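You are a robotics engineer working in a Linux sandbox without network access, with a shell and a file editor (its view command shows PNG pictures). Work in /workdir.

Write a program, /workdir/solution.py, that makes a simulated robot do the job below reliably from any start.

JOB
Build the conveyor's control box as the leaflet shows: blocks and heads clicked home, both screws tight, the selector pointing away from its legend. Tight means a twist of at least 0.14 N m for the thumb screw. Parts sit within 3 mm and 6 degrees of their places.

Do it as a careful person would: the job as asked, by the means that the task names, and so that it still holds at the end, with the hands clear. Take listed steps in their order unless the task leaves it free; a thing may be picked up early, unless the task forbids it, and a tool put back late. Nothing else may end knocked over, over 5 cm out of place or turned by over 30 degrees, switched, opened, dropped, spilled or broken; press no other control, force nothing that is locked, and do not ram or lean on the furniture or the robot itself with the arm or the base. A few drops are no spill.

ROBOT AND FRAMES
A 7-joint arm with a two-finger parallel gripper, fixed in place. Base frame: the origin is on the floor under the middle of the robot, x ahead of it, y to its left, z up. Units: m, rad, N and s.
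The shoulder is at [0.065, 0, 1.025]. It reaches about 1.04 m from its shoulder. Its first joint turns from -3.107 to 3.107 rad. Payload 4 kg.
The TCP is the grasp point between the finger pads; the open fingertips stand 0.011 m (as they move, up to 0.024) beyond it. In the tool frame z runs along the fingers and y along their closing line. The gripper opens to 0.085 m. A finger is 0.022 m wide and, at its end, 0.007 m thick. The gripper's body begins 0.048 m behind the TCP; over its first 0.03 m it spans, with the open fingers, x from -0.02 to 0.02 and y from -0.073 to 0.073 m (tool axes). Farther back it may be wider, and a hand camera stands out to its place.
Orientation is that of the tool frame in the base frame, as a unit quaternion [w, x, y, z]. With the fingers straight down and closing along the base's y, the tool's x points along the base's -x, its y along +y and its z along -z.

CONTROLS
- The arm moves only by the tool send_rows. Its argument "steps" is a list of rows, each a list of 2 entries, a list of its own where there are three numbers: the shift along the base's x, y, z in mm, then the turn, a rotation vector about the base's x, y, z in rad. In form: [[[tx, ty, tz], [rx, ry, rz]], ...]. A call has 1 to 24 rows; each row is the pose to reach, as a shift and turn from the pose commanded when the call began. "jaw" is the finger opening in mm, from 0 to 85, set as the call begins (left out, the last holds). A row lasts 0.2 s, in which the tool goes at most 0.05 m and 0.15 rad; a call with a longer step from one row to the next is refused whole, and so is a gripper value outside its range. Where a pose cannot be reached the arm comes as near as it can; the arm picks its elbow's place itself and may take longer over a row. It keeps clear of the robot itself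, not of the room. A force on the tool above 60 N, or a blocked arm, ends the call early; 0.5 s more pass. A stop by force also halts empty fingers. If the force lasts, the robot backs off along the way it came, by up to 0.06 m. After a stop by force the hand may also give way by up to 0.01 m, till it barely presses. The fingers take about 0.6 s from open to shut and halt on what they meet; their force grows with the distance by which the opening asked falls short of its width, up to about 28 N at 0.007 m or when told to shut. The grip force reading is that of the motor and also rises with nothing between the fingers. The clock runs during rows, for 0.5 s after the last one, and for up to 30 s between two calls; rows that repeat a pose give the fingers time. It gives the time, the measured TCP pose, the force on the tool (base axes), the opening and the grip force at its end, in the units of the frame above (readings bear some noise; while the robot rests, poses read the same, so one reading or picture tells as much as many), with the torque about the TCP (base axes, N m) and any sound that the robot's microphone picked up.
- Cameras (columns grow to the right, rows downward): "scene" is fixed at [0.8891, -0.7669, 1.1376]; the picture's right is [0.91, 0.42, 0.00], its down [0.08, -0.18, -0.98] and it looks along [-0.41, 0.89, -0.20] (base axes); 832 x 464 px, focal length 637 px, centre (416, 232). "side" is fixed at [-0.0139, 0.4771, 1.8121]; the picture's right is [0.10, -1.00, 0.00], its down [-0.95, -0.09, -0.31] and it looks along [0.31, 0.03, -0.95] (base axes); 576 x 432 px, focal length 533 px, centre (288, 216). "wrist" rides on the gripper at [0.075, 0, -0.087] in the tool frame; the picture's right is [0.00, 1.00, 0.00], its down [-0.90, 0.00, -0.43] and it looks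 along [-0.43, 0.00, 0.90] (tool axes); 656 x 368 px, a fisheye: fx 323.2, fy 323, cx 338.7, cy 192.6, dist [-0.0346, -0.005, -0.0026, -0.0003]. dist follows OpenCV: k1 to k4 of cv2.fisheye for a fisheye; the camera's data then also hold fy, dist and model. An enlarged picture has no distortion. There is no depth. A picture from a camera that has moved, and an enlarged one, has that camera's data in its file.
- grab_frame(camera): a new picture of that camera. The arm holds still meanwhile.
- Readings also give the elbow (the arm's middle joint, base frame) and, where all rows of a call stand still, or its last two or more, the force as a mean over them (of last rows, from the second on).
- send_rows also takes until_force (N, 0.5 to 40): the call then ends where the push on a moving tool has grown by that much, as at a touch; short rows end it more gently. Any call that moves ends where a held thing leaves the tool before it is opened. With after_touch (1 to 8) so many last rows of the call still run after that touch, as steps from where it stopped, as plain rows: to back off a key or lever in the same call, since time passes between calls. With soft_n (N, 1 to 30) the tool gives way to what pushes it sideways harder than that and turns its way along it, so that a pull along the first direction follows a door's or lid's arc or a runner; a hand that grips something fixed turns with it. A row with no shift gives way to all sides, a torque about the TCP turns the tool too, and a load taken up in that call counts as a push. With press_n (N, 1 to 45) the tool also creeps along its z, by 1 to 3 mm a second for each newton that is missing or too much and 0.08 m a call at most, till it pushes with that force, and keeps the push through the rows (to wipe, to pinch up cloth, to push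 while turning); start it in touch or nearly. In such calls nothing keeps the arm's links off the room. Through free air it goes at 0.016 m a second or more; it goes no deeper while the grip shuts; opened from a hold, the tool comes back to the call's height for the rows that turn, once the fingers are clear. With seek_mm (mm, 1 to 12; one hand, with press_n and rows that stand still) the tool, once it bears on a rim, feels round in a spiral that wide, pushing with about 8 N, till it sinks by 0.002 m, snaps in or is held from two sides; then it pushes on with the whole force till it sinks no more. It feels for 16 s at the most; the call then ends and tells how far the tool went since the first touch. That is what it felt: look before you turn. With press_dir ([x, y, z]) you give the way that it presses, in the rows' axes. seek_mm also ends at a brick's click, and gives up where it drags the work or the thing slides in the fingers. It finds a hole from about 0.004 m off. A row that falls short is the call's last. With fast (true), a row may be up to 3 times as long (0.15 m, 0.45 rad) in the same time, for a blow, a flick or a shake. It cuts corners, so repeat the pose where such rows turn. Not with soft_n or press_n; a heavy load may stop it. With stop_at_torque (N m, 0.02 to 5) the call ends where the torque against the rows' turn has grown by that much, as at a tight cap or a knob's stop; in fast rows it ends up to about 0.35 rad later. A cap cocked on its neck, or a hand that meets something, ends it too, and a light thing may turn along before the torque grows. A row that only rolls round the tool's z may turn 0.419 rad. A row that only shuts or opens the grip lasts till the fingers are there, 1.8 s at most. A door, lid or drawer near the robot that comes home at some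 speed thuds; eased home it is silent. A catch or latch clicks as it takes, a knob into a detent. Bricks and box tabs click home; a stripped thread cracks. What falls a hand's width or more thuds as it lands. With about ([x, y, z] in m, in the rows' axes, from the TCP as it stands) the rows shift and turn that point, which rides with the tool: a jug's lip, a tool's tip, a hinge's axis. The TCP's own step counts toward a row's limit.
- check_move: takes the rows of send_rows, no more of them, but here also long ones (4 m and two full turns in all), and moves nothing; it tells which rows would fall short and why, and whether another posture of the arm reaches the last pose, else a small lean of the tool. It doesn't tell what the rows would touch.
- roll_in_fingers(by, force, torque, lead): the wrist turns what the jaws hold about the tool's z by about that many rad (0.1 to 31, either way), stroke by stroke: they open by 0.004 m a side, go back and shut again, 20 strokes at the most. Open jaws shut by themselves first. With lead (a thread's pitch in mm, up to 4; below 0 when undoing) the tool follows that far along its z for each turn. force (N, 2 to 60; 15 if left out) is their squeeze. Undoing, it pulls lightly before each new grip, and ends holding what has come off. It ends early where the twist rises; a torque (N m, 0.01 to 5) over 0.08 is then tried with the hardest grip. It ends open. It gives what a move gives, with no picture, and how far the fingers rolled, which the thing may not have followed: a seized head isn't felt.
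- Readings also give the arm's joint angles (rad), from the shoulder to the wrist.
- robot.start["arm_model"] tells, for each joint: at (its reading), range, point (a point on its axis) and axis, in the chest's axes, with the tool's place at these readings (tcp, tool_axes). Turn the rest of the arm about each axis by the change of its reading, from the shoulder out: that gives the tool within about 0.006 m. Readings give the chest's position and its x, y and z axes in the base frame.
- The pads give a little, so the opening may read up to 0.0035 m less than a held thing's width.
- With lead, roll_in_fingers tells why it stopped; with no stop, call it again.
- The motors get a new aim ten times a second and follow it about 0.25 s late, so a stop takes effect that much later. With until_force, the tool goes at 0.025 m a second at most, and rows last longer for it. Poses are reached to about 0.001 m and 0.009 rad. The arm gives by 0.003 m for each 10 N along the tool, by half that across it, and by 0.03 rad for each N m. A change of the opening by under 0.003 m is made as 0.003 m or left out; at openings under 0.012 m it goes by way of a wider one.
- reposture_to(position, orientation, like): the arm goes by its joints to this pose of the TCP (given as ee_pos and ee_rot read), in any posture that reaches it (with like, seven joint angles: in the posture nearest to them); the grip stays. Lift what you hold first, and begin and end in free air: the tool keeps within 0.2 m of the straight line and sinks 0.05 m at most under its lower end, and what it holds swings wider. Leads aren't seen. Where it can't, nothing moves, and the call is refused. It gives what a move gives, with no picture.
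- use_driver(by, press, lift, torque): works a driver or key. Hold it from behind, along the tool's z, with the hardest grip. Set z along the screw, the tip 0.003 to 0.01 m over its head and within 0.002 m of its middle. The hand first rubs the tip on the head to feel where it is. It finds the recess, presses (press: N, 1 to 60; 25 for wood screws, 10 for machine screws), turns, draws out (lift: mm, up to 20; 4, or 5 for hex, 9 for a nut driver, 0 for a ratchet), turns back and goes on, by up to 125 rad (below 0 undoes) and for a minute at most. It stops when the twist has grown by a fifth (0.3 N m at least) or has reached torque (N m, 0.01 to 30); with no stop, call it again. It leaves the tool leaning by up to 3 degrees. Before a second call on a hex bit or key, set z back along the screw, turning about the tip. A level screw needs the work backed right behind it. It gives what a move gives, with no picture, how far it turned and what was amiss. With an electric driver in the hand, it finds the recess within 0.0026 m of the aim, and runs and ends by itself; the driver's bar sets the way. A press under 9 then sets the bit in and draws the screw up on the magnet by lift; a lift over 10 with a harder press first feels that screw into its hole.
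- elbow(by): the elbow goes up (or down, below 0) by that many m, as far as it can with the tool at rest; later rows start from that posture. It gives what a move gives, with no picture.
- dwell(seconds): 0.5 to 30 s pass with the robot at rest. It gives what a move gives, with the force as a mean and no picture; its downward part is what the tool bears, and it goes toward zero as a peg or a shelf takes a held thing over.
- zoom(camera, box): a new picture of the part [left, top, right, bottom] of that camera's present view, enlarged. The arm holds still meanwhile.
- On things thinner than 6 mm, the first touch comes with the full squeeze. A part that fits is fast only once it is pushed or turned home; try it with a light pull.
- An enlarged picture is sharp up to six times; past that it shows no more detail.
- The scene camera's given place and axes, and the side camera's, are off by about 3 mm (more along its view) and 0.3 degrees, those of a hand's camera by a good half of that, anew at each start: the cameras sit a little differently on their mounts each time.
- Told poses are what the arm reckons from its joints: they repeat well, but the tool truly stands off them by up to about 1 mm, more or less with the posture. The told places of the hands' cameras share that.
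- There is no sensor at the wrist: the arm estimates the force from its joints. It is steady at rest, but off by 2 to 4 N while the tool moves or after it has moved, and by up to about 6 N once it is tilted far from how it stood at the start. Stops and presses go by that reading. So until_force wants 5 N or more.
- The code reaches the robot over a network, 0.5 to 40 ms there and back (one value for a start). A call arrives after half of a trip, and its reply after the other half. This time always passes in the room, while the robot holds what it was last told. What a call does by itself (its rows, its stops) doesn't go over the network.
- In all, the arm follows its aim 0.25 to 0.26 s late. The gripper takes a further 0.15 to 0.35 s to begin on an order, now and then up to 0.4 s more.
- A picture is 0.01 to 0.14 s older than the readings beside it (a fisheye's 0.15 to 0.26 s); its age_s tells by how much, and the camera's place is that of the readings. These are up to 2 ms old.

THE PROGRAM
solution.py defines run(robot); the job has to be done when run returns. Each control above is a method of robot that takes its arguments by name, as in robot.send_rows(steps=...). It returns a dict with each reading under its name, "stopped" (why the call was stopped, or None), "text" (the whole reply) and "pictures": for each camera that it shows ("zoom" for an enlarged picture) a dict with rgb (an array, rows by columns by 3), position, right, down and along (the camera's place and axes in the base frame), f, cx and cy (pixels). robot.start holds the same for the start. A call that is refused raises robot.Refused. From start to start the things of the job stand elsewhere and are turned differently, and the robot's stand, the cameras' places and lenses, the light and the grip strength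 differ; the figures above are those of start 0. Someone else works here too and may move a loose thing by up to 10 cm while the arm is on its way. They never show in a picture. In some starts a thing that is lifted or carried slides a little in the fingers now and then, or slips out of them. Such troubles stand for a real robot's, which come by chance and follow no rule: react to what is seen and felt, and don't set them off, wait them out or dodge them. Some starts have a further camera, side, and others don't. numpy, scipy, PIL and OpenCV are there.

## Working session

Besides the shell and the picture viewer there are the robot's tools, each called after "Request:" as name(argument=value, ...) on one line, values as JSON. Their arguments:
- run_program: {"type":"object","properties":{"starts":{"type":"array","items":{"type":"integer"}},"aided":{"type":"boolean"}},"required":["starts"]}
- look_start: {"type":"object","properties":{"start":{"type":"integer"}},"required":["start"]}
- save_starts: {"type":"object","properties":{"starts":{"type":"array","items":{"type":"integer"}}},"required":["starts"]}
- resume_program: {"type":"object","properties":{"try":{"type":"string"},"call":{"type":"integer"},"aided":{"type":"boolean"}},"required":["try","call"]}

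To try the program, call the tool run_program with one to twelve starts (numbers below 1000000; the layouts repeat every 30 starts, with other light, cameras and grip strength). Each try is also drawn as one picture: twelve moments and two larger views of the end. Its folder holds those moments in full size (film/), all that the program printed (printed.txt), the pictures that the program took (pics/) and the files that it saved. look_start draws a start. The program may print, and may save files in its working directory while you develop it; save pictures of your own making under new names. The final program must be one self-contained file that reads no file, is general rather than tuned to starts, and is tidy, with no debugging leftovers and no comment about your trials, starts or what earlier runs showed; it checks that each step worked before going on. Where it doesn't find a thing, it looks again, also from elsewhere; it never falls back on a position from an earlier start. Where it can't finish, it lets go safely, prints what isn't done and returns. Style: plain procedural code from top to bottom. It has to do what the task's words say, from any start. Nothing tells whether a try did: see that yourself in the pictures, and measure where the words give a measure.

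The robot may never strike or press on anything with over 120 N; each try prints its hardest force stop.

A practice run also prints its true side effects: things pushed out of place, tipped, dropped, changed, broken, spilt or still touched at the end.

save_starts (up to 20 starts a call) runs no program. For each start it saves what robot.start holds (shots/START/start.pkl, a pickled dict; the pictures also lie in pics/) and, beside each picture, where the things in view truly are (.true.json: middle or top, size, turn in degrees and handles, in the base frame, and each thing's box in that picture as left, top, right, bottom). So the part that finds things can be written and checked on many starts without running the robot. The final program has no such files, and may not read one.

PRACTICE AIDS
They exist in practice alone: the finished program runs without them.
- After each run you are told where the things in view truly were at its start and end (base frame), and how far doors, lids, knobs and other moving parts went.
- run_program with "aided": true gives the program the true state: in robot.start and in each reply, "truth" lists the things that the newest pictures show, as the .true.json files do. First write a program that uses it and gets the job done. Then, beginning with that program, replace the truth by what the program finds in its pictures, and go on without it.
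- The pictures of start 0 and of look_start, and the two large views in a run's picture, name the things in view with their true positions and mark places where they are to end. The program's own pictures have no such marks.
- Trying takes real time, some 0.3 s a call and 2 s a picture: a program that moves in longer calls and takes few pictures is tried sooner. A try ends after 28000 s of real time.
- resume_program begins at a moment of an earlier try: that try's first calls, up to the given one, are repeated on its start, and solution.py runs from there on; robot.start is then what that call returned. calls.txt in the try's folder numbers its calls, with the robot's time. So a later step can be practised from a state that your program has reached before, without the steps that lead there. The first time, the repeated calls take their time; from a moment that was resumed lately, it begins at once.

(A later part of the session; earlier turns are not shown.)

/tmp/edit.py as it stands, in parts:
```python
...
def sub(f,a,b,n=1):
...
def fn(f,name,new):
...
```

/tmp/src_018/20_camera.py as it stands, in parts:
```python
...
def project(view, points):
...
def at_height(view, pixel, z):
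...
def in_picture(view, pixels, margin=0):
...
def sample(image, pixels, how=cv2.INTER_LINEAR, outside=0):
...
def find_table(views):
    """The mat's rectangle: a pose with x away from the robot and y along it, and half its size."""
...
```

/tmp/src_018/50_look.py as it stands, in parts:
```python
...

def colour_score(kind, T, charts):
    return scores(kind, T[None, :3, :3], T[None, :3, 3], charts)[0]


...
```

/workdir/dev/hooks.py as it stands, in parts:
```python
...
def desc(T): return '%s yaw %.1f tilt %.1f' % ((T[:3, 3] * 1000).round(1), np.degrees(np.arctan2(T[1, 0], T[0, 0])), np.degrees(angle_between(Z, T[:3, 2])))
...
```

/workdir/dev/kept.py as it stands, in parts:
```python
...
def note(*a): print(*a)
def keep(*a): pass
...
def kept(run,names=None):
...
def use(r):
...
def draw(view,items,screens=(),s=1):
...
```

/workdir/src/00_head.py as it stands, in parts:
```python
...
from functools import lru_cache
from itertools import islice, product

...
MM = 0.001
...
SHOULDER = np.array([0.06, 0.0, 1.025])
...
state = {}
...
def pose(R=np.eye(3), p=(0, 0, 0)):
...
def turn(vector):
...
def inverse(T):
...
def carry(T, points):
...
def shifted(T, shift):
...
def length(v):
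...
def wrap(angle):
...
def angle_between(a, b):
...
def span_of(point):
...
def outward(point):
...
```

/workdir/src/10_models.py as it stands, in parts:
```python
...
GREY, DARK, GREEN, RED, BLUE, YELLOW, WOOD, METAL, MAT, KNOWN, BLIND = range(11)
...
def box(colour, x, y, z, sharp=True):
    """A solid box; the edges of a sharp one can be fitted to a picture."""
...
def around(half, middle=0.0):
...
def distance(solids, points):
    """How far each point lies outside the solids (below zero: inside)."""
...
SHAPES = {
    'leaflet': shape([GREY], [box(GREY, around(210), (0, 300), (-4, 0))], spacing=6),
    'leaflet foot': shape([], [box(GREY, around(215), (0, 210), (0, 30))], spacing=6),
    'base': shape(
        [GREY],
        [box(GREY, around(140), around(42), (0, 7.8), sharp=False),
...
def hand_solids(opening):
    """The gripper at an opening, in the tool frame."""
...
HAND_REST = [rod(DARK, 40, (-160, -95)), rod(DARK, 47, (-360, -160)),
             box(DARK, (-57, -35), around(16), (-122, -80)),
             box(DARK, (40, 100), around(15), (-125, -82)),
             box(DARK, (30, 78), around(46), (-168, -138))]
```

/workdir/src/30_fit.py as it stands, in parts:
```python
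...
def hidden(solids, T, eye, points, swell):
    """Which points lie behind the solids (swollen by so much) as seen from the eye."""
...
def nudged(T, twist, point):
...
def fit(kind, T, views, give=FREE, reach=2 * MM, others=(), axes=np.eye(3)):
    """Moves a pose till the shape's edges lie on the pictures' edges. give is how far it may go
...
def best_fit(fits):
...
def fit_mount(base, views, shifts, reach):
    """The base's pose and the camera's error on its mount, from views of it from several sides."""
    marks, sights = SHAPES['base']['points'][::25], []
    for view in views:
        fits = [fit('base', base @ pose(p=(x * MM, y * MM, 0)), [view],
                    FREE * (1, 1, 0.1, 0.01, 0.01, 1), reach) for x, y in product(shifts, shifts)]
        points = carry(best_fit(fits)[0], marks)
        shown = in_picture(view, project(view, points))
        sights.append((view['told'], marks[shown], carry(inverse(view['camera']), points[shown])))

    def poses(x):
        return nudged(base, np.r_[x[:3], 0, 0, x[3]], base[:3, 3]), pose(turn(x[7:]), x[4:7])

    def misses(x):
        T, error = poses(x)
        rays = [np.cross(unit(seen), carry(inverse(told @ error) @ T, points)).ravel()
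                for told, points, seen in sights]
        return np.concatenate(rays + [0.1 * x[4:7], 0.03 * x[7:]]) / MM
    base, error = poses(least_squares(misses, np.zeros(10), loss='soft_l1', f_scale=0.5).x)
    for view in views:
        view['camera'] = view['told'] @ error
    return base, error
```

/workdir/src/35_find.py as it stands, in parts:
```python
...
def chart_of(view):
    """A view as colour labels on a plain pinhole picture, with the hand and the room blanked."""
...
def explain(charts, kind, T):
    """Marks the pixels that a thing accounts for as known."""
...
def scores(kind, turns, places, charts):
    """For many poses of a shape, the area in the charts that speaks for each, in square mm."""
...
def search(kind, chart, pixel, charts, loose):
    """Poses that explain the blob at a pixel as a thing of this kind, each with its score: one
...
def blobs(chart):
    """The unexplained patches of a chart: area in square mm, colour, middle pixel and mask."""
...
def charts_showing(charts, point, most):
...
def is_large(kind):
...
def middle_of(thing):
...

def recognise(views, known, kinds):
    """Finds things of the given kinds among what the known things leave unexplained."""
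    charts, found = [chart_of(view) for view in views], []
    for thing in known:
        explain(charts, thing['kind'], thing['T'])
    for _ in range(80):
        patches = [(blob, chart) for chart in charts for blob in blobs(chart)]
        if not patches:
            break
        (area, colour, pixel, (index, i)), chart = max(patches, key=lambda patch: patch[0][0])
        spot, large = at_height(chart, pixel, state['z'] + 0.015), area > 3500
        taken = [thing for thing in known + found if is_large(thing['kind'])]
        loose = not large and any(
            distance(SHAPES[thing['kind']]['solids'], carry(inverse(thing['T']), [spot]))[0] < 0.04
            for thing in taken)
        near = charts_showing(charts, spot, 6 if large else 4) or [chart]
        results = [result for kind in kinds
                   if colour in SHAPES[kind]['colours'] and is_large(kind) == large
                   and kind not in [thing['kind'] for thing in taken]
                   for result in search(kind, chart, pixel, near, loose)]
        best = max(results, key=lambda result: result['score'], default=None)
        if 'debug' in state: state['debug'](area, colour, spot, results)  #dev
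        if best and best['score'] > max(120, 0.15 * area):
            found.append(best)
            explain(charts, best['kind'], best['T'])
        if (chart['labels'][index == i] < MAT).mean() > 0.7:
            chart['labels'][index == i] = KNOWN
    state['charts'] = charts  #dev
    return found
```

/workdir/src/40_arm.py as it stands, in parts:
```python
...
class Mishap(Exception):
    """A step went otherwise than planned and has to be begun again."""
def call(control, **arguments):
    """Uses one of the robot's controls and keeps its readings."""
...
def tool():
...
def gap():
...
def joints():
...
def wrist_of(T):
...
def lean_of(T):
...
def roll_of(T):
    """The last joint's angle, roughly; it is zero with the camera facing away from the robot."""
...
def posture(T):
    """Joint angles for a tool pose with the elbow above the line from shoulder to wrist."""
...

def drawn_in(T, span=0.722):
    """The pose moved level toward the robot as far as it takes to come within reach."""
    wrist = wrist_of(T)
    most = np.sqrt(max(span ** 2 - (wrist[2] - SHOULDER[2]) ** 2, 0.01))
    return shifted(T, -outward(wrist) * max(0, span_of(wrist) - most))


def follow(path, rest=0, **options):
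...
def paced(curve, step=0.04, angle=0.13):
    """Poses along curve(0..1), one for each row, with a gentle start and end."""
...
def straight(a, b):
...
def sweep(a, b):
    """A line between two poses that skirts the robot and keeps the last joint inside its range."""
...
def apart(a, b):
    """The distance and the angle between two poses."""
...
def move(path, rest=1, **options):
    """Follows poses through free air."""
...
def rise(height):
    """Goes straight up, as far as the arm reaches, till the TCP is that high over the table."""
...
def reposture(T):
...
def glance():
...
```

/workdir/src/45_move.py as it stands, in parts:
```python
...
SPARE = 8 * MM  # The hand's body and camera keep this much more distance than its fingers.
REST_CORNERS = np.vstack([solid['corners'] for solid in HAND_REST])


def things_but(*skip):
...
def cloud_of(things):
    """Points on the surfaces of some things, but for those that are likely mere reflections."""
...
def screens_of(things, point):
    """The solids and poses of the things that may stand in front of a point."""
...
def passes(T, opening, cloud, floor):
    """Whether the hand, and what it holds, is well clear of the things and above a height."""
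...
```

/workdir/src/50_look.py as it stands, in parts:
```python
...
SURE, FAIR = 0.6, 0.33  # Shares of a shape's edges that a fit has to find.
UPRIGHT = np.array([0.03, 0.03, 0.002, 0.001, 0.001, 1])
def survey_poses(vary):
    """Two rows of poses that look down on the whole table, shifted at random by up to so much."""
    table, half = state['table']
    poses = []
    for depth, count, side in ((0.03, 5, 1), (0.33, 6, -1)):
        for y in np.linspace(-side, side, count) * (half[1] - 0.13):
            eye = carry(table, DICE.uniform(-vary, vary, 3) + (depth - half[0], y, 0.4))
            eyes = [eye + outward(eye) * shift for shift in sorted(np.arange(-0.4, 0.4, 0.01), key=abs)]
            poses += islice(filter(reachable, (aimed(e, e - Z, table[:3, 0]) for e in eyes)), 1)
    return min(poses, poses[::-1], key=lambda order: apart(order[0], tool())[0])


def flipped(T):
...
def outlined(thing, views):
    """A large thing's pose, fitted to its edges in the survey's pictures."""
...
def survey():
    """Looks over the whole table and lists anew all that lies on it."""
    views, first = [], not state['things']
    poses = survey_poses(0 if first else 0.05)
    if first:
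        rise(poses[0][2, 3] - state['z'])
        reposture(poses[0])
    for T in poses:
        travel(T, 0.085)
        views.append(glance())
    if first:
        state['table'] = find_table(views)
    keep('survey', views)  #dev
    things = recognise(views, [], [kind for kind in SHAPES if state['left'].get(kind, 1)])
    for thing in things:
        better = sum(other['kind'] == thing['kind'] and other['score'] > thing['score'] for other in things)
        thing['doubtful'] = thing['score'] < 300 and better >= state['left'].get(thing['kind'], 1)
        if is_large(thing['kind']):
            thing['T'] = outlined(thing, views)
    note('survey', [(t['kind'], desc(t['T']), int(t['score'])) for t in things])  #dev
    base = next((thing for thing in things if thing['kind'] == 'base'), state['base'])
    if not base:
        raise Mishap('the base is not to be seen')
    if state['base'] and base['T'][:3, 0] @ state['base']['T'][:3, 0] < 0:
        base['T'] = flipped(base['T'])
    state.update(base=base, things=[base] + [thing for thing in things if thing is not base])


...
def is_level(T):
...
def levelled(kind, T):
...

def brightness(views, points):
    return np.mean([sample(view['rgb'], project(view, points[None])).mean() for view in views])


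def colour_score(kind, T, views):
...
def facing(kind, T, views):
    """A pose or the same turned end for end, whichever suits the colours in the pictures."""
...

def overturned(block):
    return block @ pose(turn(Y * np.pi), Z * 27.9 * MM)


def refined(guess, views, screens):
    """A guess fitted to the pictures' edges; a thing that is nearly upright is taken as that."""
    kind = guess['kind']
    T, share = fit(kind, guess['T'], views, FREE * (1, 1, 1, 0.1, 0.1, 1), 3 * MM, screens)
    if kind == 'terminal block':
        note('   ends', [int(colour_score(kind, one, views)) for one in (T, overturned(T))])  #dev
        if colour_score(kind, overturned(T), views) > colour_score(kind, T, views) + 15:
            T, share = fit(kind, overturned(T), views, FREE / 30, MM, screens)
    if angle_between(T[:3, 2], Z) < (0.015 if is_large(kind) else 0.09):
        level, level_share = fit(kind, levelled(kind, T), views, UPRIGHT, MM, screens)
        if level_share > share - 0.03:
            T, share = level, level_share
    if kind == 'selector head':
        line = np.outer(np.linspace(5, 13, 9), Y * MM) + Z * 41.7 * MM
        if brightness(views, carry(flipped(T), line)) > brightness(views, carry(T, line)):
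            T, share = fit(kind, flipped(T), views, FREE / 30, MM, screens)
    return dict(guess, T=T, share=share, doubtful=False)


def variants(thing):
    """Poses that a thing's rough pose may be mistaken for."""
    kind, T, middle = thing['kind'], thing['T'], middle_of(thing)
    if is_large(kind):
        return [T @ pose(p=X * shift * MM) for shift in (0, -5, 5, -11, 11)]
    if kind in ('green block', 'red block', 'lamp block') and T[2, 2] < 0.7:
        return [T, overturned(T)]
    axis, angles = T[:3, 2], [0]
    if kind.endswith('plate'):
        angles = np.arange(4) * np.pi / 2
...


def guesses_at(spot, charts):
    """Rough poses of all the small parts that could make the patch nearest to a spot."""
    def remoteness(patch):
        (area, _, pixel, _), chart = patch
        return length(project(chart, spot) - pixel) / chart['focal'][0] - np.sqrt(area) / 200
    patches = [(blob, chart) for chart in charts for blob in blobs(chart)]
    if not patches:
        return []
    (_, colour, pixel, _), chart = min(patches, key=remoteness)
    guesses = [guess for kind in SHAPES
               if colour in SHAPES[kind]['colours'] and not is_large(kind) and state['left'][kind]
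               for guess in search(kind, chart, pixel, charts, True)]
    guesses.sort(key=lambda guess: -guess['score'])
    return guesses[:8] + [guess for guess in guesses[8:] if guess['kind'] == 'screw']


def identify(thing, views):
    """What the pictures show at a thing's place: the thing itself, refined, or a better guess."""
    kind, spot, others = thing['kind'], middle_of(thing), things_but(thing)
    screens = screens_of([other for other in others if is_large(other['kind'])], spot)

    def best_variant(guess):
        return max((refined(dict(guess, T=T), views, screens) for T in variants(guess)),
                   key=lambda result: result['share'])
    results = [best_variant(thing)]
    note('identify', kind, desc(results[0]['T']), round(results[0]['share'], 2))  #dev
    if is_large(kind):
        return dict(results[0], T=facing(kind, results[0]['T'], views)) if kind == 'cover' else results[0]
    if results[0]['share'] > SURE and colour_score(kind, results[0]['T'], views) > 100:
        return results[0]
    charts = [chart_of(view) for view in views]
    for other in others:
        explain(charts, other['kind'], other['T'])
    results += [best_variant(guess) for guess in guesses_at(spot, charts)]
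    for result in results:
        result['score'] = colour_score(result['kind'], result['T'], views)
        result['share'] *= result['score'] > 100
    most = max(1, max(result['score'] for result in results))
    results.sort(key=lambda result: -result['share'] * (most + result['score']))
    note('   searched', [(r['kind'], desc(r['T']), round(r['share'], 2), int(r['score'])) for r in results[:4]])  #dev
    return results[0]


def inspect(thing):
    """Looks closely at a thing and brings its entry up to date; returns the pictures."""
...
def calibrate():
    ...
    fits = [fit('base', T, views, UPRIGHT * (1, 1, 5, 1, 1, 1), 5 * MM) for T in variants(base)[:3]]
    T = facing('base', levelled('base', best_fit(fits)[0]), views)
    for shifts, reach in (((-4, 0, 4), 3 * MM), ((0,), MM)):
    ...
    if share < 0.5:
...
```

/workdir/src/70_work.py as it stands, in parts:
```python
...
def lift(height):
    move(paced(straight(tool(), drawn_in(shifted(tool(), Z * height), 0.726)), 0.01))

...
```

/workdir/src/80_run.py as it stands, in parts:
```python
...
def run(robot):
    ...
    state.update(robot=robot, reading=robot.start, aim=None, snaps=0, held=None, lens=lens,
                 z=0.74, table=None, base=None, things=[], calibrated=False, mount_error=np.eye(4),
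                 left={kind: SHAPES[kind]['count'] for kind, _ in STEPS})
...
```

```bash
cd /workdir; export OPENBLAS_NUM_THREADS=1; rm -rf /tmp/src_019; cp -r src /tmp/src_019; cat dev/edit.py; cat > /tmp/e.py <<'E'
exec(open('dev/edit.py').read())
# walls
sub('10_models', """             box(DARK, (30, 78), around(46), (-168, -138))]
""", """             box(DARK, (30, 78), around(46), (-168, -138))]
REST_CORNERS = np.vstack([solid['corners'] for solid in HAND_REST])
HAND_CORNERS = np.vstack([solid['corners'] for solid in HAND_REST + hand_solids(0.06)])
""")
sub('45_move', """REST_CORNERS = np.vstack([solid['corners'] for solid in HAND_REST])
""", "")
fn('40_arm','reachable','''def overhang(T):
    """How far the hand stands out over the table's far edge and left end, where the walls are."""
    table, half = state['table']
    beyond = carry(inverse(table) @ T, HAND_CORNERS)[:, :2].max(0) - half - 0.005
    return table[:3, :2] @ np.maximum(beyond, 0)


def reachable(T, span=0.722):
    """Whether the arm reaches a pose with the elbow up, the wrist bent down, no joint at an end
    and the hand off the walls."""
    if not 0.27 < length(wrist_of(T) - SHOULDER) < span or span_of(wrist_of(T)) < 0.14:
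        return False
    roll, (spin, nod, last) = roll_of(T), posture(T)[4:]
    return (nod < 1.97 and np.sin(nod) * np.cos(spin) > 0.15
            and max(abs(roll), abs(roll + wrap(last - roll))) < 2.95 and not overhang(T).any())
''')
fn('40_arm','drawn_in','''def drawn_in(T, span=0.722):
    """The pose moved level as far as it takes to come within reach and off the walls."""
    wrist = wrist_of(T)
    most = np.sqrt(max(span ** 2 - (wrist[2] - SHOULDER[2]) ** 2, 0.01))
    T = shifted(T, -outward(wrist) * max(0, span_of(wrist) - most))
    return shifted(T, -overhang(T))
''')
# calibration
sub('30_fit',"""        return nudged(base, np.r_[x[:3], 0, 0, x[3]], base[:3, 3]), pose(turn(x[7:]), x[4:7])""",
"""        return (nudged(base, np.r_[x[:3], 0, 0, x[3]], base[:3, 3]),
                pose(turn(np.r_[x[7:], 0]), x[4:7]))""")
sub('30_fit',"[0.1 * x[4:7], 0.03 * x[7:]]","[0.5 * x[4:7], 0.3 * x[7:]]")
sub('30_fit',"np.zeros(10), loss","np.zeros(9), loss")
# travel
fn('45_move','travel','''def go(legs, opening):
    """Follows curves at their paces, then brings the elbow back up if it has sagged."""
    path = [T for curve, step in legs for T in paced(curve, step) + [curve(1)]]
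    move(path, 0, **({} if opening is None else {'jaw': opening / MM}))
    if abs(joints()[2]) > 0.6:
        note('elbow', np.array(joints()), state['reading']['elbow'])  #dev
        call('elbow', by=0.3)


def travel(goal, opening=None):
    """Goes up as far as the things on the way demand, across and down to a pose."""
    start, cloud, width = tool(), cloud_of(state['things']), max(gap(), opening or 0)
    curve, height = sweep(start, goal), state['z']
    floor = state['z'] + (0.07 if (apart(start, goal) > (0.03, 0.4)).any() else 0)

    def lifted(s):
        T = curve(s)
        return drawn_in(shifted(T, Z * max(0, height - T[2, 3])), 0.726)

    def piece(first, last):
        return lambda s: lifted(first + s * (last - first))
    for s in np.linspace(0, 1, 2 * len(paced(curve)) + 1):
        while height < state['z'] + 0.4 and not passes(lifted(s), width, cloud, floor):
            height += 0.005
    cuts = np.linspace(0, 1, 2 + int(length(lean_of(goal) - lean_of(start)) / 0.65))
    stages = [[(piece(first, last), 0.04)] for first, last in zip(cuts, cuts[1:])]
    stages[0].insert(0, (straight(start, lifted(0)), 0.025))
    stages[-1].append((straight(lifted(1), goal), 0.025))
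    for legs in stages:
        go(legs, opening)
    if (apart(tool(), goal) > (0.004, 0.04)).any() or joints()[5] < 0 or abs(joints()[4]) > 2:
        note('travel fell short', apart(tool(), goal), joints())  #dev
        rise(max(height - state['z'], 0.22))
        reposture(drawn_in(shifted(goal, Z * max(0, tool()[2, 3] - goal[2, 3]))))
        move(paced(straight(tool(), goal), 0.025))
    if (apart(tool(), goal) > (0.004, 0.04)).any():
        raise Mishap('the arm fell short of its goal')
''')
E
python3 /tmp/e.py; python3 dev/build.py; cat > /tmp/t.py <<'E'
exec(open('dev/kept.py').read())
import glob
# share of the known base in survey pictures, and of absent plates
for run in ('019_start14','019_start16','019_start19','019_start25','019_start10'):
    R=kept(run); base=None
    for r in R:
        if r[1]=='held': base=r[2][2]
        if r[1]=='survey' and base is not None:
            views=use(r); t=time.time()
            T,sh=fit('base',base['T'],views,UPRIGHT,4*MM)
            off=[round(fit('base',base['T']@pose(p=p),views,UPRIGHT,4*MM)[1],2) for p in ((0.03,0,0),(0,0.025,0),(0.07,0,0))]
            print(run,r[0],round(sh,2),(apart(T,base['T'])*1000).round(1),off,end=' | ')
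    print()
for run in ('019_start33','019_start2','019_start26','019_start28','019_start7'):
    out=[]
    for r in kept(run,['seat']):
        view,kind,seat,base=use(r)
        if kind=='green plate' or kind=='white plate':
            give = np.array([0.1 * MM, 0.1 * MM, 0.01, 0.02, 0.02, 0.1])
            out.append([round(best_fit([fit(kind, base['T'] @ pose(p=s + Z * up * MM), [view], give, 1.5 * MM,[(SHAPES['base']['solids'], base['T'])]) for up in (0, 3, 6)])[1],2) for s in (seat,seat+X*0.048)])
    print(run,out)
E
python3 /tmp/t.py
```

```text
import re
def sub(f,a,b,n=1):
    p='/workdir/src/'+f; s=open(p).read(); assert s.count(a)>=1,(f,a[:60]); assert n==0 or s.count(a)==n,(f,a[:60],s.count(a)); open(p,'w').write(s.replace(a,b))
def fn(f,name,new):
    p='/workdir/src/'+f; s=open(p).read()
    m=re.search(r'^def %s\(.*?(?=^\S|\Z)'%name,s,re.S|re.M) if False else None
    i=s.index('\ndef %s('%name)+1; m=re.search(r'\n\n\n(?=\S)|\n*\Z',s[i:]); j=i+m.start()
    open(p,'w').write(s[:i]+new.strip('\n')+s[j:])
019_start14 284 0.61 [1.  4.2] [0.4, 0.29, 0.35] | 019_start14 311 0.62 [1.2 3.1] [0.4, 0.27, 0.33] | 019_start14 343 0.61 [1.2 3.2] [0.42, 0.29, 0.36] | 019_start14 374 0.61 [1. 5.] [0.39, 0.28, 0.33] | 019_start14 408 0.62 [1.2 3.8] [0.39, 0.28, 0.36] | 019_start14 439 0.61 [1.  3.5] [0.39, 0.27, 0.36] | 
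019_start16 583 0.67 [0.8 2.6] [0.42, 0.22, 0.35] | 019_start16 621 0.63 [1.  1.5] [0.41, 0.22, 0.34] | 019_start16 668 0.68 [0.9 0.8] [0.44, 0.23, 0.37] | 019_start16 707 0.65 [1.2 0.7] [0.42, 0.21, 0.35] | 019_start16 761 0.65 [1.  2.6] [0.4, 0.2, 0.33] | 019_start16 787 0.66 [1.  0.3] [0.43, 0.21, 0.36] | 019_start16 821 0.65 [1.1 2.2] [0.43, 0.21, 0.35] | 019_start16 867 0.65 [1.2 0.7] [0.43, 0.2, 0.34] | 019_start16 911 0.64 [1.1 1.6] [0.39, 0.2, 0.32] | 019_start16 957 0.62 [0.9 1.2] [0.4, 0.22, 0.33] | 019_start16 991 0.62 [1.1 1.4] [0.4, 0.22, 0.3] | 019_start16 1033 0.63 [0.9 1.8] [0.4, 0.21, 0.33] | 019_start16 1076 0.61 [0.9 1.9] [0.4, 0.23, 0.33] | 019_start16 1115 0.66 [1.1 0.5] [0.41, 0.22, 0.34] | 019_start16 1154 0.64 [1.  1.7] [0.41, 0.21, 0.33] | 019_start16 1198 0.64 [1.1 2.4] [0.4, 0.21, 0.33] | 
019_start19 136 0.69 [1.1 1.6] [0.44, 0.27, 0.37] | 019_start19 231 0.65 [0.8 1. ] [0.42, 0.27, 0.38] | 019_start19 567 0.71 [0.6 2.6] [0.42, 0.21, 0.35] | 
019_start25 488 0.53 [2.  0.7] [0.32, 0.18, 0.25] | 
019_start10 540 0.48 [1.8 1.8] [0.35, 0.24, 0.29] | 
019_start33 [[0.84, 0.4], [0.81, 0.4]]
019_start2 [[0.79, 0.4], [0.6, 0.44]]
019_start26 [[0.63, 0.42], [0.81, 0.29]]
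019_start28 [[0.8, 0.32], [0.87, 0.32]]
019_start7 [[0.85, 0.33], [0.67, 0.35]]Traceback (most recent call last):
  File "/tmp/e.py", line 3, in <module>
    sub('10_models', """             box(DARK, (30, 78), around(46), (-168, -138))]
    ~~~^^^^^^^^^^^^^^^^^^^^^^^^^^^^^^^^^^^^^^^^^^^^^^^^^^^^^^^^^^^^^^^^^^^^^^^^^^^^
    """, """             box(DARK, (30, 78), around(46), (-168, -138))]
    ^^^^^^^^^^^^^^^^^^^^^^^^^^^^^^^^^^^^^^^^^^^^^^^^^^^^^^^^^^^^^^^^^^^
    REST_CORNERS = np.vstack([solid['corners'] for solid in HAND_REST])
    ^^^^^^^^^^^^^^^^^^^^^^^^^^^^^^^^^^^^^^^^^^^^^^^^^^^^^^^^^^^^^^^^^^^
    HAND_CORNERS = np.vstack([solid['corners'] for solid in HAND_REST + hand_solids(0.06)])
    ^^^^^^^^^^^^^^^^^^^^^^^^^^^^^^^^^^^^^^^^^^^^^^^^^^^^^^^^^^^^^^^^^^^^^^^^^^^^^^^^^^^^^^^
    """)
    ^^^^
  File "<string>", line 3, in sub
FileNotFoundError: [Errno 2] No such file or directory: '/workdir/src/10_models'
```

```bash
cd /workdir; export OPENBLAS_NUM_THREADS=1; sed -i "s#p='/workdir/src/'+f;#p='/workdir/src/'+f+'.py'*(not f.endswith('.py'));#" dev/edit.py; python3 /tmp/e.py; cat > /tmp/e2.py <<'E'
exec(open('dev/edit.py').read())
fn('35_find','recognise','''def recognise(views, known, kinds):
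    """Finds things of the given kinds among what the known things leave unexplained."""
    charts, found, rivals = [chart_of(view) for view in views], [], []
    for thing in known:
        explain(charts, thing['kind'], thing['T'])
    for _ in range(80):
        patches = [(blob, chart) for chart in charts for blob in blobs(chart)]
        if not patches:
            break
        (area, colour, pixel, (index, i)), chart = max(patches, key=lambda patch: patch[0][0])
        spot, large = at_height(chart, pixel, state['z'] + 0.015), area > 3500
        taken = {thing['kind']: thing['T'] for thing in known + found if is_large(thing['kind'])}
        loose = not large and any(distance(SHAPES[kind]['solids'], carry(inverse(T), [spot])) < 0.04
                                  for kind, T in taken.items())
        near = charts_showing(charts, spot, 6 if large else 4) or [chart]
        results = [result for kind in kinds
                   if colour in SHAPES[kind]['colours'] and is_large(kind) == large
                   for result in search(kind, chart, pixel, near, loose)]
        results.sort(key=lambda result: result['score'])
        best = [result for result in results if result['kind'] not in taken][-1:]
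        if best and best[0]['score'] > max(120, 0.15 * area):
            found += best
            rivals.append({result['kind']: result for result in results})
            explain(charts, best[0]['kind'], best[0]['T'])
        if (chart['labels'][index == i] < MAT).mean() > 0.7:
            chart['labels'][index == i] = KNOWN
    state['charts'] = charts  #dev
    # There is one of each large thing: two of them change names if both together fit better so.
    for i, j in combinations([i for i, thing in enumerate(found) if is_large(thing['kind'])], 2):
        one, two = rivals[i].get(found[j]['kind']), rivals[j].get(found[i]['kind'])
        if one and two and one['score'] + two['score'] > found[i]['score'] + found[j]['score']:
            found[i], found[j] = one, two
    return found
''')
sub('00_head','import islice, product','import combinations, islice, product')
fn('50_look','survey','''def survey(*known):
    """Looks over the whole table and lists anew all that lies on it, but for the known things."""
    views, first = [], not state['things']
    poses = survey_poses(0 if first else 0.05)
    if first:
        rise(poses[0][2, 3] - state['z'])
        reposture(poses[0])
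    for T in poses:
        travel(T, 0.085)
        views.append(glance())
    if first:
        state['table'] = find_table(views)
    keep('survey', views)  #dev
    kinds = [kind for kind in SHAPES
             if state['left'].get(kind, 1) and all(thing['kind'] != kind for thing in known)]
    things = recognise(views, list(known), kinds)
    for thing in things:
        better = sum(other['kind'] == thing['kind'] and other['score'] > thing['score']
                     for other in things)
        thing['doubtful'] = thing['score'] < 300 and better >= state['left'].get(thing['kind'], 1)
        if is_large(thing['kind']):
            thing['T'] = outlined(thing, views)
    note('survey', [(t['kind'], desc(t['T']), int(t['score'])) for t in things])  #dev
    base = state['base']
    for thing in things:
        if thing['kind'] == 'base':
            turned = base and thing['T'][:3, 0] @ base['T'][:3, 0] < 0
            base.update(thing, T=flipped(thing['T']) if turned else thing['T'])
    if not base:
        raise Mishap('the base is not to be seen')
    state['things'] = [base] + [thing for thing in things if thing['kind'] != 'base']
''')
sub('80_run',"table=None, base=None,","table=None, base={},")
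fn('50_look','facing','''def facing_base(T, views):
    """The base's pose or the same turned end for end, whichever suits the colours in its pockets."""
    note('facing', [int(colour_score('base', one, views)) for one in (T, flipped(T))])  #dev
    return max(T, flipped(T), key=lambda one: colour_score('base', one, views))


def facing_cover(T, views):
    """The cover's pose or the same turned end for end, whichever has the black gland at its +x."""
    def blackness(one):
        gland = carry(one, [(x * MM, y * MM, 0.031) for x in (118, 122, 126, 129) for y in (-4, 0, 4)])
        top = carry(one, [(x * MM, y * MM, 0.054) for x in (-75, -24, 24, 75) for y in (-22, 22)])
        votes = [0]
        for view in views:
            screens = (SHAPES['cover']['solids'][1:], one), (hand_solids(view['gap']), view['tool'])
            shown = in_picture(view, project(view, gland), 3)
            for solids, place in screens:
                shown &= ~hidden(solids, place, view['camera'][:3, 3], gland, MM)
            ratio = (brightness(view, gland[shown]) + 5) / np.median(brightness(view, top) + 5)
            votes += list(np.log(0.45 / ratio))
        return np.sum(votes) / (len(votes) + 3)
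    note('facing', [round(blackness(one), 2) for one in (T, flipped(T))])  #dev
    return max(T, flipped(T), key=blackness)
''')
fn('50_look','brightness','''def brightness(view, points):
    if len(points) == 0:
        return np.zeros(0)
    return sample(view['rgb'], project(view, points[None]))[0].mean(1)
''')
sub('50_look',"""        if brightness(views, carry(flipped(T), line)) > brightness(views, carry(T, line)):
""","""        if sum(np.mean(brightness(view, carry(flipped(T), line)) - brightness(view, carry(T, line)))
               for view in views) > 0:
""")
sub('50_look',"dict(results[0], T=facing(kind, results[0]['T'], views)) if kind == 'cover' else results[0]","dict(results[0], T=facing_cover(results[0]['T'], views)) if kind == 'cover' else results[0]")
sub('50_look',"T = facing('base', levelled(","T = facing_base(levelled(")
sub('50_look',"""    if angle_between(T[:3, 2], Z) < (0.015 if is_large(kind) else 0.09):
        level, level_share = fit(kind, levelled(kind, T), views, UPRIGHT, MM, screens)
        if level_share > share - 0.03:
            T, share = level, level_share
""","""    tilt = angle_between(T[:3, 2], Z)
    if tilt < 0.15:
        starts = [(T, MM)] + [(guess['T'], 3 * MM)] * int(is_level(guess['T']) and tilt > 0.015)
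        level, level_share = best_fit([fit(kind, levelled(kind, start), views, UPRIGHT, reach, screens)
                                       for start, reach in starts])
        if level_share > share - 0.03 * (tilt < (0.015 if is_large(kind) else 0.09)):
            T, share = level, level_share
""")
sub('50_look',"""        return [T @ pose(p=X * shift * MM) for shift in (0, -5, 5, -11, 11)]
""","""        return ([T @ pose(p=X * shift * MM) for shift in (0, -5, 5, -11, 11)]
                + [T @ pose(turn(Z * yaw)) for yaw in (-0.06, 0.06)])
""")
E
python3 /tmp/e2.py; python3 dev/build.py; cat > /tmp/t.py <<'E'
exec(open('dev/kept.py').read())
import glob
L=[]
def note(*a): L.append(a)
for d in sorted(glob.glob('runs/01[89]*')):
    run=d[5:]; out=[]
    for r in kept(run,['inspect']):
        if r[2][1]['kind']!='cover': continue
        views,thing,others=use(r); state['things']=[thing]+others
        if not views: continue
        res=identify(thing,views); f=[l for l in L if l[0]=='facing'][-1][1]
        out.append('%.2f t%.1f z%.1f %s'%(res['share'],np.degrees(angle_between(res['T'][:3,2],Z)),res['T'][2,3]*1000,[float(x) for x in f]))
    print(run,' | '.join(out))
E
python3 /tmp/t.py
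```

```text
018_start0 0.53 t0.0 z741.4 [0.08, -0.44] | 0.62 t0.0 z752.3 [-0.0, -0.21]
018_start18 
018_start23 0.72 t0.0 z739.8 [-0.18, 0.11] | 0.71 t0.0 z740.2 [0.13, -0.33] | 0.04 t0.0 z738.1 [-0.73, -0.71] | 0.64 t0.0 z739.9 [0.12, -0.5] | 0.61 t0.0 z752.5 [-0.01, -0.25]
018_start25 
018_start26 0.71 t0.0 z739.4 [0.06, 0.0] | 0.62 t0.0 z752.0 [0.42, -0.41]
018_start3 0.74 t0.0 z740.2 [0.23, -0.41] | 0.62 t0.0 z752.4 [0.24, -0.23]
018_start4 0.68 t0.0 z740.0 [-0.05, -0.37] | 0.58 t0.0 z751.9 [0.2, -0.38]
018_start9 0.72 t0.0 z740.9 [-0.36, 0.18] | 0.56 t0.0 z752.6 [0.16, -0.42]
019_start10 0.67 t0.0 z740.1 [0.08, -0.09] | 0.69 t0.0 z751.6 [0.08, -0.54]
019_start14 0.76 t0.0 z740.0 [0.08, -0.25] | 0.67 t0.0 z740.6 [0.02, -0.2] | 0.37 t7.5 z741.6 [0.11, -0.27]
019_start16 0.72 t0.0 z740.2 [0.14, -0.01] | 0.74 t0.0 z740.4 [0.02, 0.27] | 0.61 t0.7 z752.2 [0.39, -0.56]
019_start18 0.71 t0.0 z740.0 [0.31, -0.25] | 0.73 t0.0 z751.9 [0.25, -0.16]
019_start19 0.77 t0.0 z740.1 [0.07, 0.18] | 0.71 t0.0 z751.9 [0.02, -0.12]
019_start2 0.73 t0.0 z739.7 [0.11, 0.19] | 0.70 t0.5 z751.6 [0.1, -0.1]
019_start25 0.70 t0.0 z739.6 [0.29, -0.36] | 0.66 t0.0 z751.8 [0.02, -0.48]
019_start26 0.72 t0.0 z739.6 [0.06, 0.03] | 0.64 t0.0 z751.8 [0.43, -0.42]
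019_start28 0.75 t0.0 z739.4 [-0.35, 0.08] | 0.81 t1.4 z739.9 [0.07, -0.18] | 0.08 t1.3 z740.9 [-0.54, -0.31] | 0.69 t0.0 z740.0 [0.05, -0.09] | 0.71 t0.0 z739.9 [0.02, 0.24] | 0.64 t0.0 z752.0 [0.28, 0.0]
019_start33 0.73 t0.0 z739.7 [0.16, -0.36] | 0.72 t0.0 z751.9 [0.26, -0.45]
019_start5 0.63 t0.0 z739.6 [0.26, -0.42] | 0.57 t0.0 z752.6 [0.58, -0.57]
019_start7 0.69 t0.0 z740.1 [0.12, -0.28] | 0.63 t0.0 z752.4 [0.06, -0.47]
```

```bash
cd /workdir; export OPENBLAS_NUM_THREADS=1; cat > /tmp/t.py <<'E'
exec(open('dev/kept.py').read())
rows=[]
for run,k in (('019_start19',0),('019_start2',0),('019_start28',4),('019_start19',1)):
    r=[r for r in kept(run,['inspect']) if r[2][1]['kind']=='cover'][k]
    views,thing,others=use(r)
    rows+= [cv2.resize(v['rgb'][:,:,::-1],(380,380)) for v in views]
cv2.imwrite('/tmp/a.png',np.vstack([np.hstack(rows[:4]),np.hstack(rows[4:])]))
E
python3 /tmp/t.py
```

```text
(no output)
```

View /tmp/a.png

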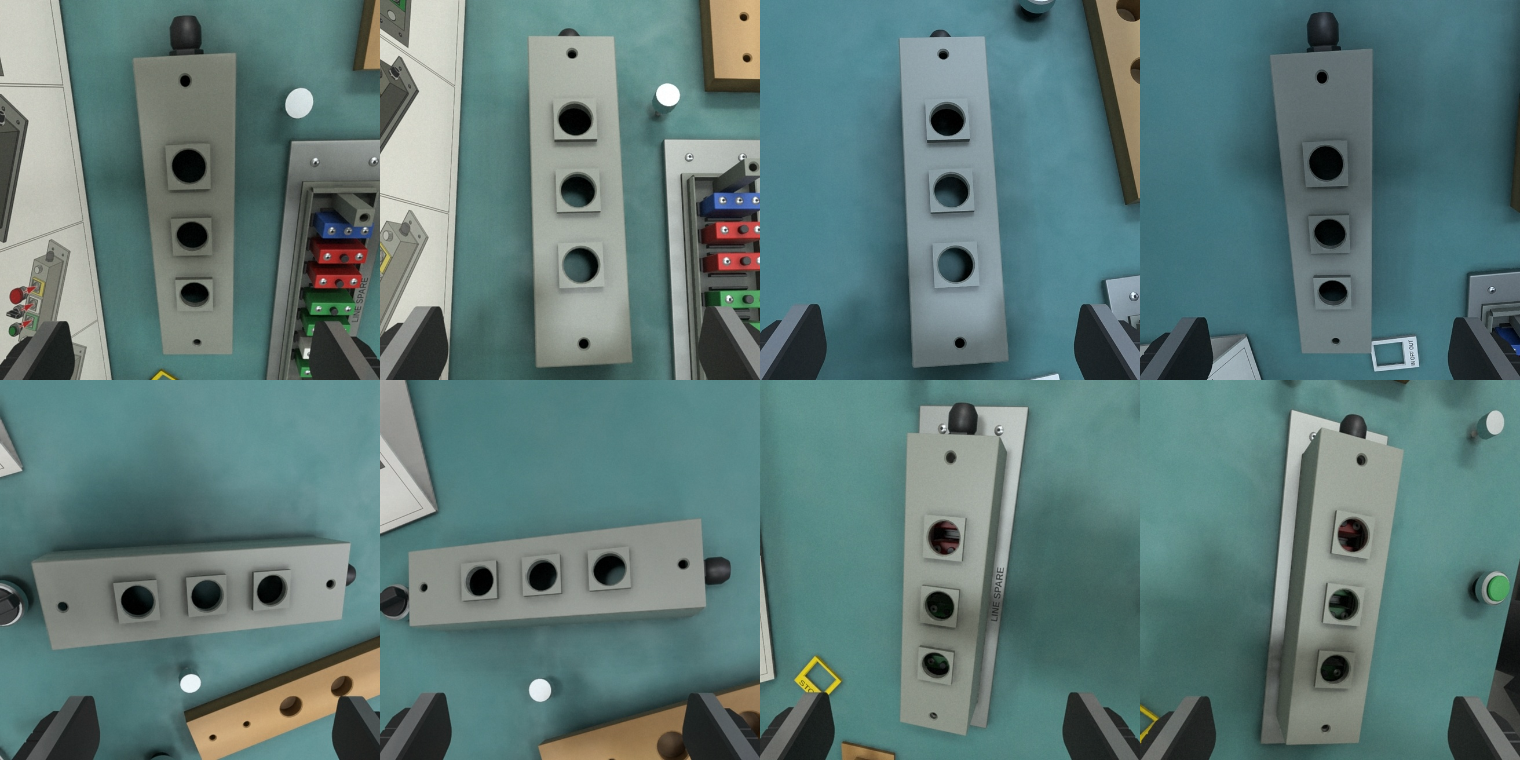

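```bash
cd /workdir; export OPENBLAS_NUM_THREADS=1; cat > /tmp/e2.py <<'E'
exec(open('dev/edit.py').read())
s=open('src/50_look.py').read()
i=s.index('def facing_base'); j=s.index('def overturned')
s=s[:i]+'''def facing(kind, T, charts):
    """A pose or the same turned end for end, whichever suits the colours in the pictures."""
    note('facing', kind, [int(colour_score(kind, one, charts)) for one in (T, flipped(T))])  #dev
    return max(T, flipped(T), key=lambda one: colour_score(kind, one, charts))


'''+s[j:]
open('src/50_look.py','w').write(s)
fn('50_look','colour_score','''def colour_score(kind, T, charts):
    return scores(kind, T[None, :3, :3], T[None, :3, 3], charts)[0]
''')
fn('50_look','brightness','''def brightness(views, points):
    return np.mean([sample(view['rgb'], project(view, points[None])).mean() for view in views])
''')
sub('50_look',"""        if sum(np.mean(brightness(view, carry(flipped(T), line)) - brightness(view, carry(T, line)))
               for view in views) > 0:
""","""        if brightness(views, carry(flipped(T), line)) > brightness(views, carry(T, line)):
""")
sub('50_look',"T = facing_base(levelled('base', best_fit(fits)[0]), views)","T = facing('base', levelled('base', best_fit(fits)[0]), [chart_of(view) for view in views])")
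sub('50_look',"def refined(guess, views, screens):","def refined(guess, views, charts, screens):")
sub('50_look',"""        note('   ends', [int(colour_score(kind, one, views)) for one in (T, overturned(T))])  #dev
        if colour_score(kind, overturned(T), views) > colour_score(kind, T, views) + 15:""",
"""        note('   ends', [int(colour_score(kind, one, charts)) for one in (T, overturned(T))])  #dev
        if colour_score(kind, overturned(T), charts) > colour_score(kind, T, charts) + 15:""")
fn('50_look','guesses_at','''def guesses_at(spot, charts):
    """Rough poses of all the small parts that could make the patch nearest to a spot."""
    def remoteness(patch):
        (area, _, pixel, _), chart = patch
        return length(project(chart, spot) - pixel) / chart['focal'][0] - np.sqrt(area) / 200
    patches = [(blob, chart) for chart in charts for blob in blobs(chart)]
    if not patches:
        return []
    (_, colour, pixel, _), chart = min(patches, key=remoteness)
    guesses = [guess for kind in SHAPES
               if colour in SHAPES[kind]['colours'] and not is_large(kind) and state['left'][kind]
               for guess in search(kind, chart, pixel, charts, True)]
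    guesses.sort(key=lambda guess: -guess['score'])
    return guesses[:8] + [guess for guess in guesses[8:] if guess['kind'] == 'screw']
''')
fn('50_look','identify','''def identify(thing, views):
    """What the pictures show at a thing's place: the thing itself, refined, or a better guess."""
    kind, spot, others = thing['kind'], middle_of(thing), things_but(thing)
    screens = screens_of([other for other in others if is_large(other['kind'])], spot)
    charts, rest = ([chart_of(view) for view in views] for _ in range(2))

    def best_variant(guess):
        return max((refined(dict(guess, T=T), views, charts, screens) for T in variants(guess)),
                   key=lambda result: result['share'])
    results = [best_variant(thing)]
    note('identify', kind, desc(results[0]['T']), round(results[0]['share'], 2))  #dev
    for other in others:
        if not (kind == 'cover' and other['kind'] == 'base'):
            explain(rest, other['kind'], other['T'])
    if kind == 'cover':
        results[0]['T'] = facing(kind, results[0]['T'], rest)
    if is_large(kind) or (results[0]['share'] > SURE
                          and colour_score(kind, results[0]['T'], charts) > 100):
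        return results[0]
    results += [best_variant(guess) for guess in guesses_at(spot, rest)]
    for result in results:
        result['score'] = colour_score(result['kind'], result['T'], charts)
        result['share'] *= result['score'] > 100
    most = max(1, max(result['score'] for result in results))
    results.sort(key=lambda result: -result['share'] * (most + result['score']))
    note('   searched', [(r['kind'], desc(r['T']), round(float(r['share']), 2), int(r['score'])) for r in results[:4]])  #dev
    return results[0]
''')
E
python3 /tmp/e2.py; python3 dev/build.py; cat > /tmp/t.py <<'E'
exec(open('dev/kept.py').read())
import glob
L=[]
def note(*a): L.append(a)
for d in sorted(glob.glob('runs/019*')):
    run=d[5:]; out=[]
    for r in kept(run,['inspect']):
        if r[2][1]['kind']!='cover': continue
        views,thing,others=use(r); state['things']=[thing]+others
        if not views: continue
        res=identify(thing,views); f=[l for l in L if l[0]=='facing'][-1][2]
        out.append('%.2f t%.1f %d'%(res['share'],np.degrees(angle_between(res['T'][:3,2],Z)),f[0]-f[1]))
    print(run,' | '.join(out))
r=kept('019_start14',['survey'])[1]; views=use(r)
print([(t['kind'],desc(t['T'])) for t in recognise(views,[],[k for k in SHAPES if state['left'].get(k,1)]) if is_large(t['kind'])])
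r=[r for r in kept('019_start14',['inspect']) if r[2][1]['kind']=='cover'][2]; views,thing,others=use(r)
cv2.imwrite('/tmp/a.png',np.hstack([draw(v,[('cover',thing['T'])]) for v in views]))
E
python3 /tmp/t.py
```

```text
019_start10 0.67 t0.0 354 | 0.69 t0.0 194
019_start14 0.76 t0.0 315 | 0.67 t0.0 130 | 0.37 t7.5 324
019_start16 0.72 t0.0 356 | 0.74 t0.0 180 | 0.61 t0.7 209
019_start18 0.71 t0.0 314 | 0.73 t0.0 276
019_start19 0.77 t0.0 392 | 0.71 t0.0 103
019_start2 0.73 t0.0 287 | 0.70 t0.5 147
019_start25 0.70 t0.0 350 | 0.66 t0.0 209
019_start26 0.72 t0.0 278 | 0.64 t0.0 399
019_start28 0.75 t0.0 -390 | 0.81 t1.4 322 | 0.08 t1.3 -57 | 0.69 t0.0 -448 | 0.71 t0.0 283 | 0.64 t0.0 282
019_start33 0.73 t0.0 295 | 0.72 t0.0 205
019_start5 0.63 t0.0 444 | 0.57 t0.0 344
019_start7 0.69 t0.0 319 | 0.63 t0.0 204
[('leaflet', '[852.46 146.99 741.95] yaw -84.64 tilt 60.0'), ('cover', '[ 848.05 -325.13  739.95] yaw -101.71 tilt 0.0'), ('base', '[593.32 118.5  739.95] yaw -93.36 tilt 0.0'), ('drilled rack', '[ 553.82 -167.23  739.95] yaw -73.99 tilt 0.0'), ('slotted rack', '[728.17 316.36 739.95] yaw 73.77 tilt 0.0')]
```

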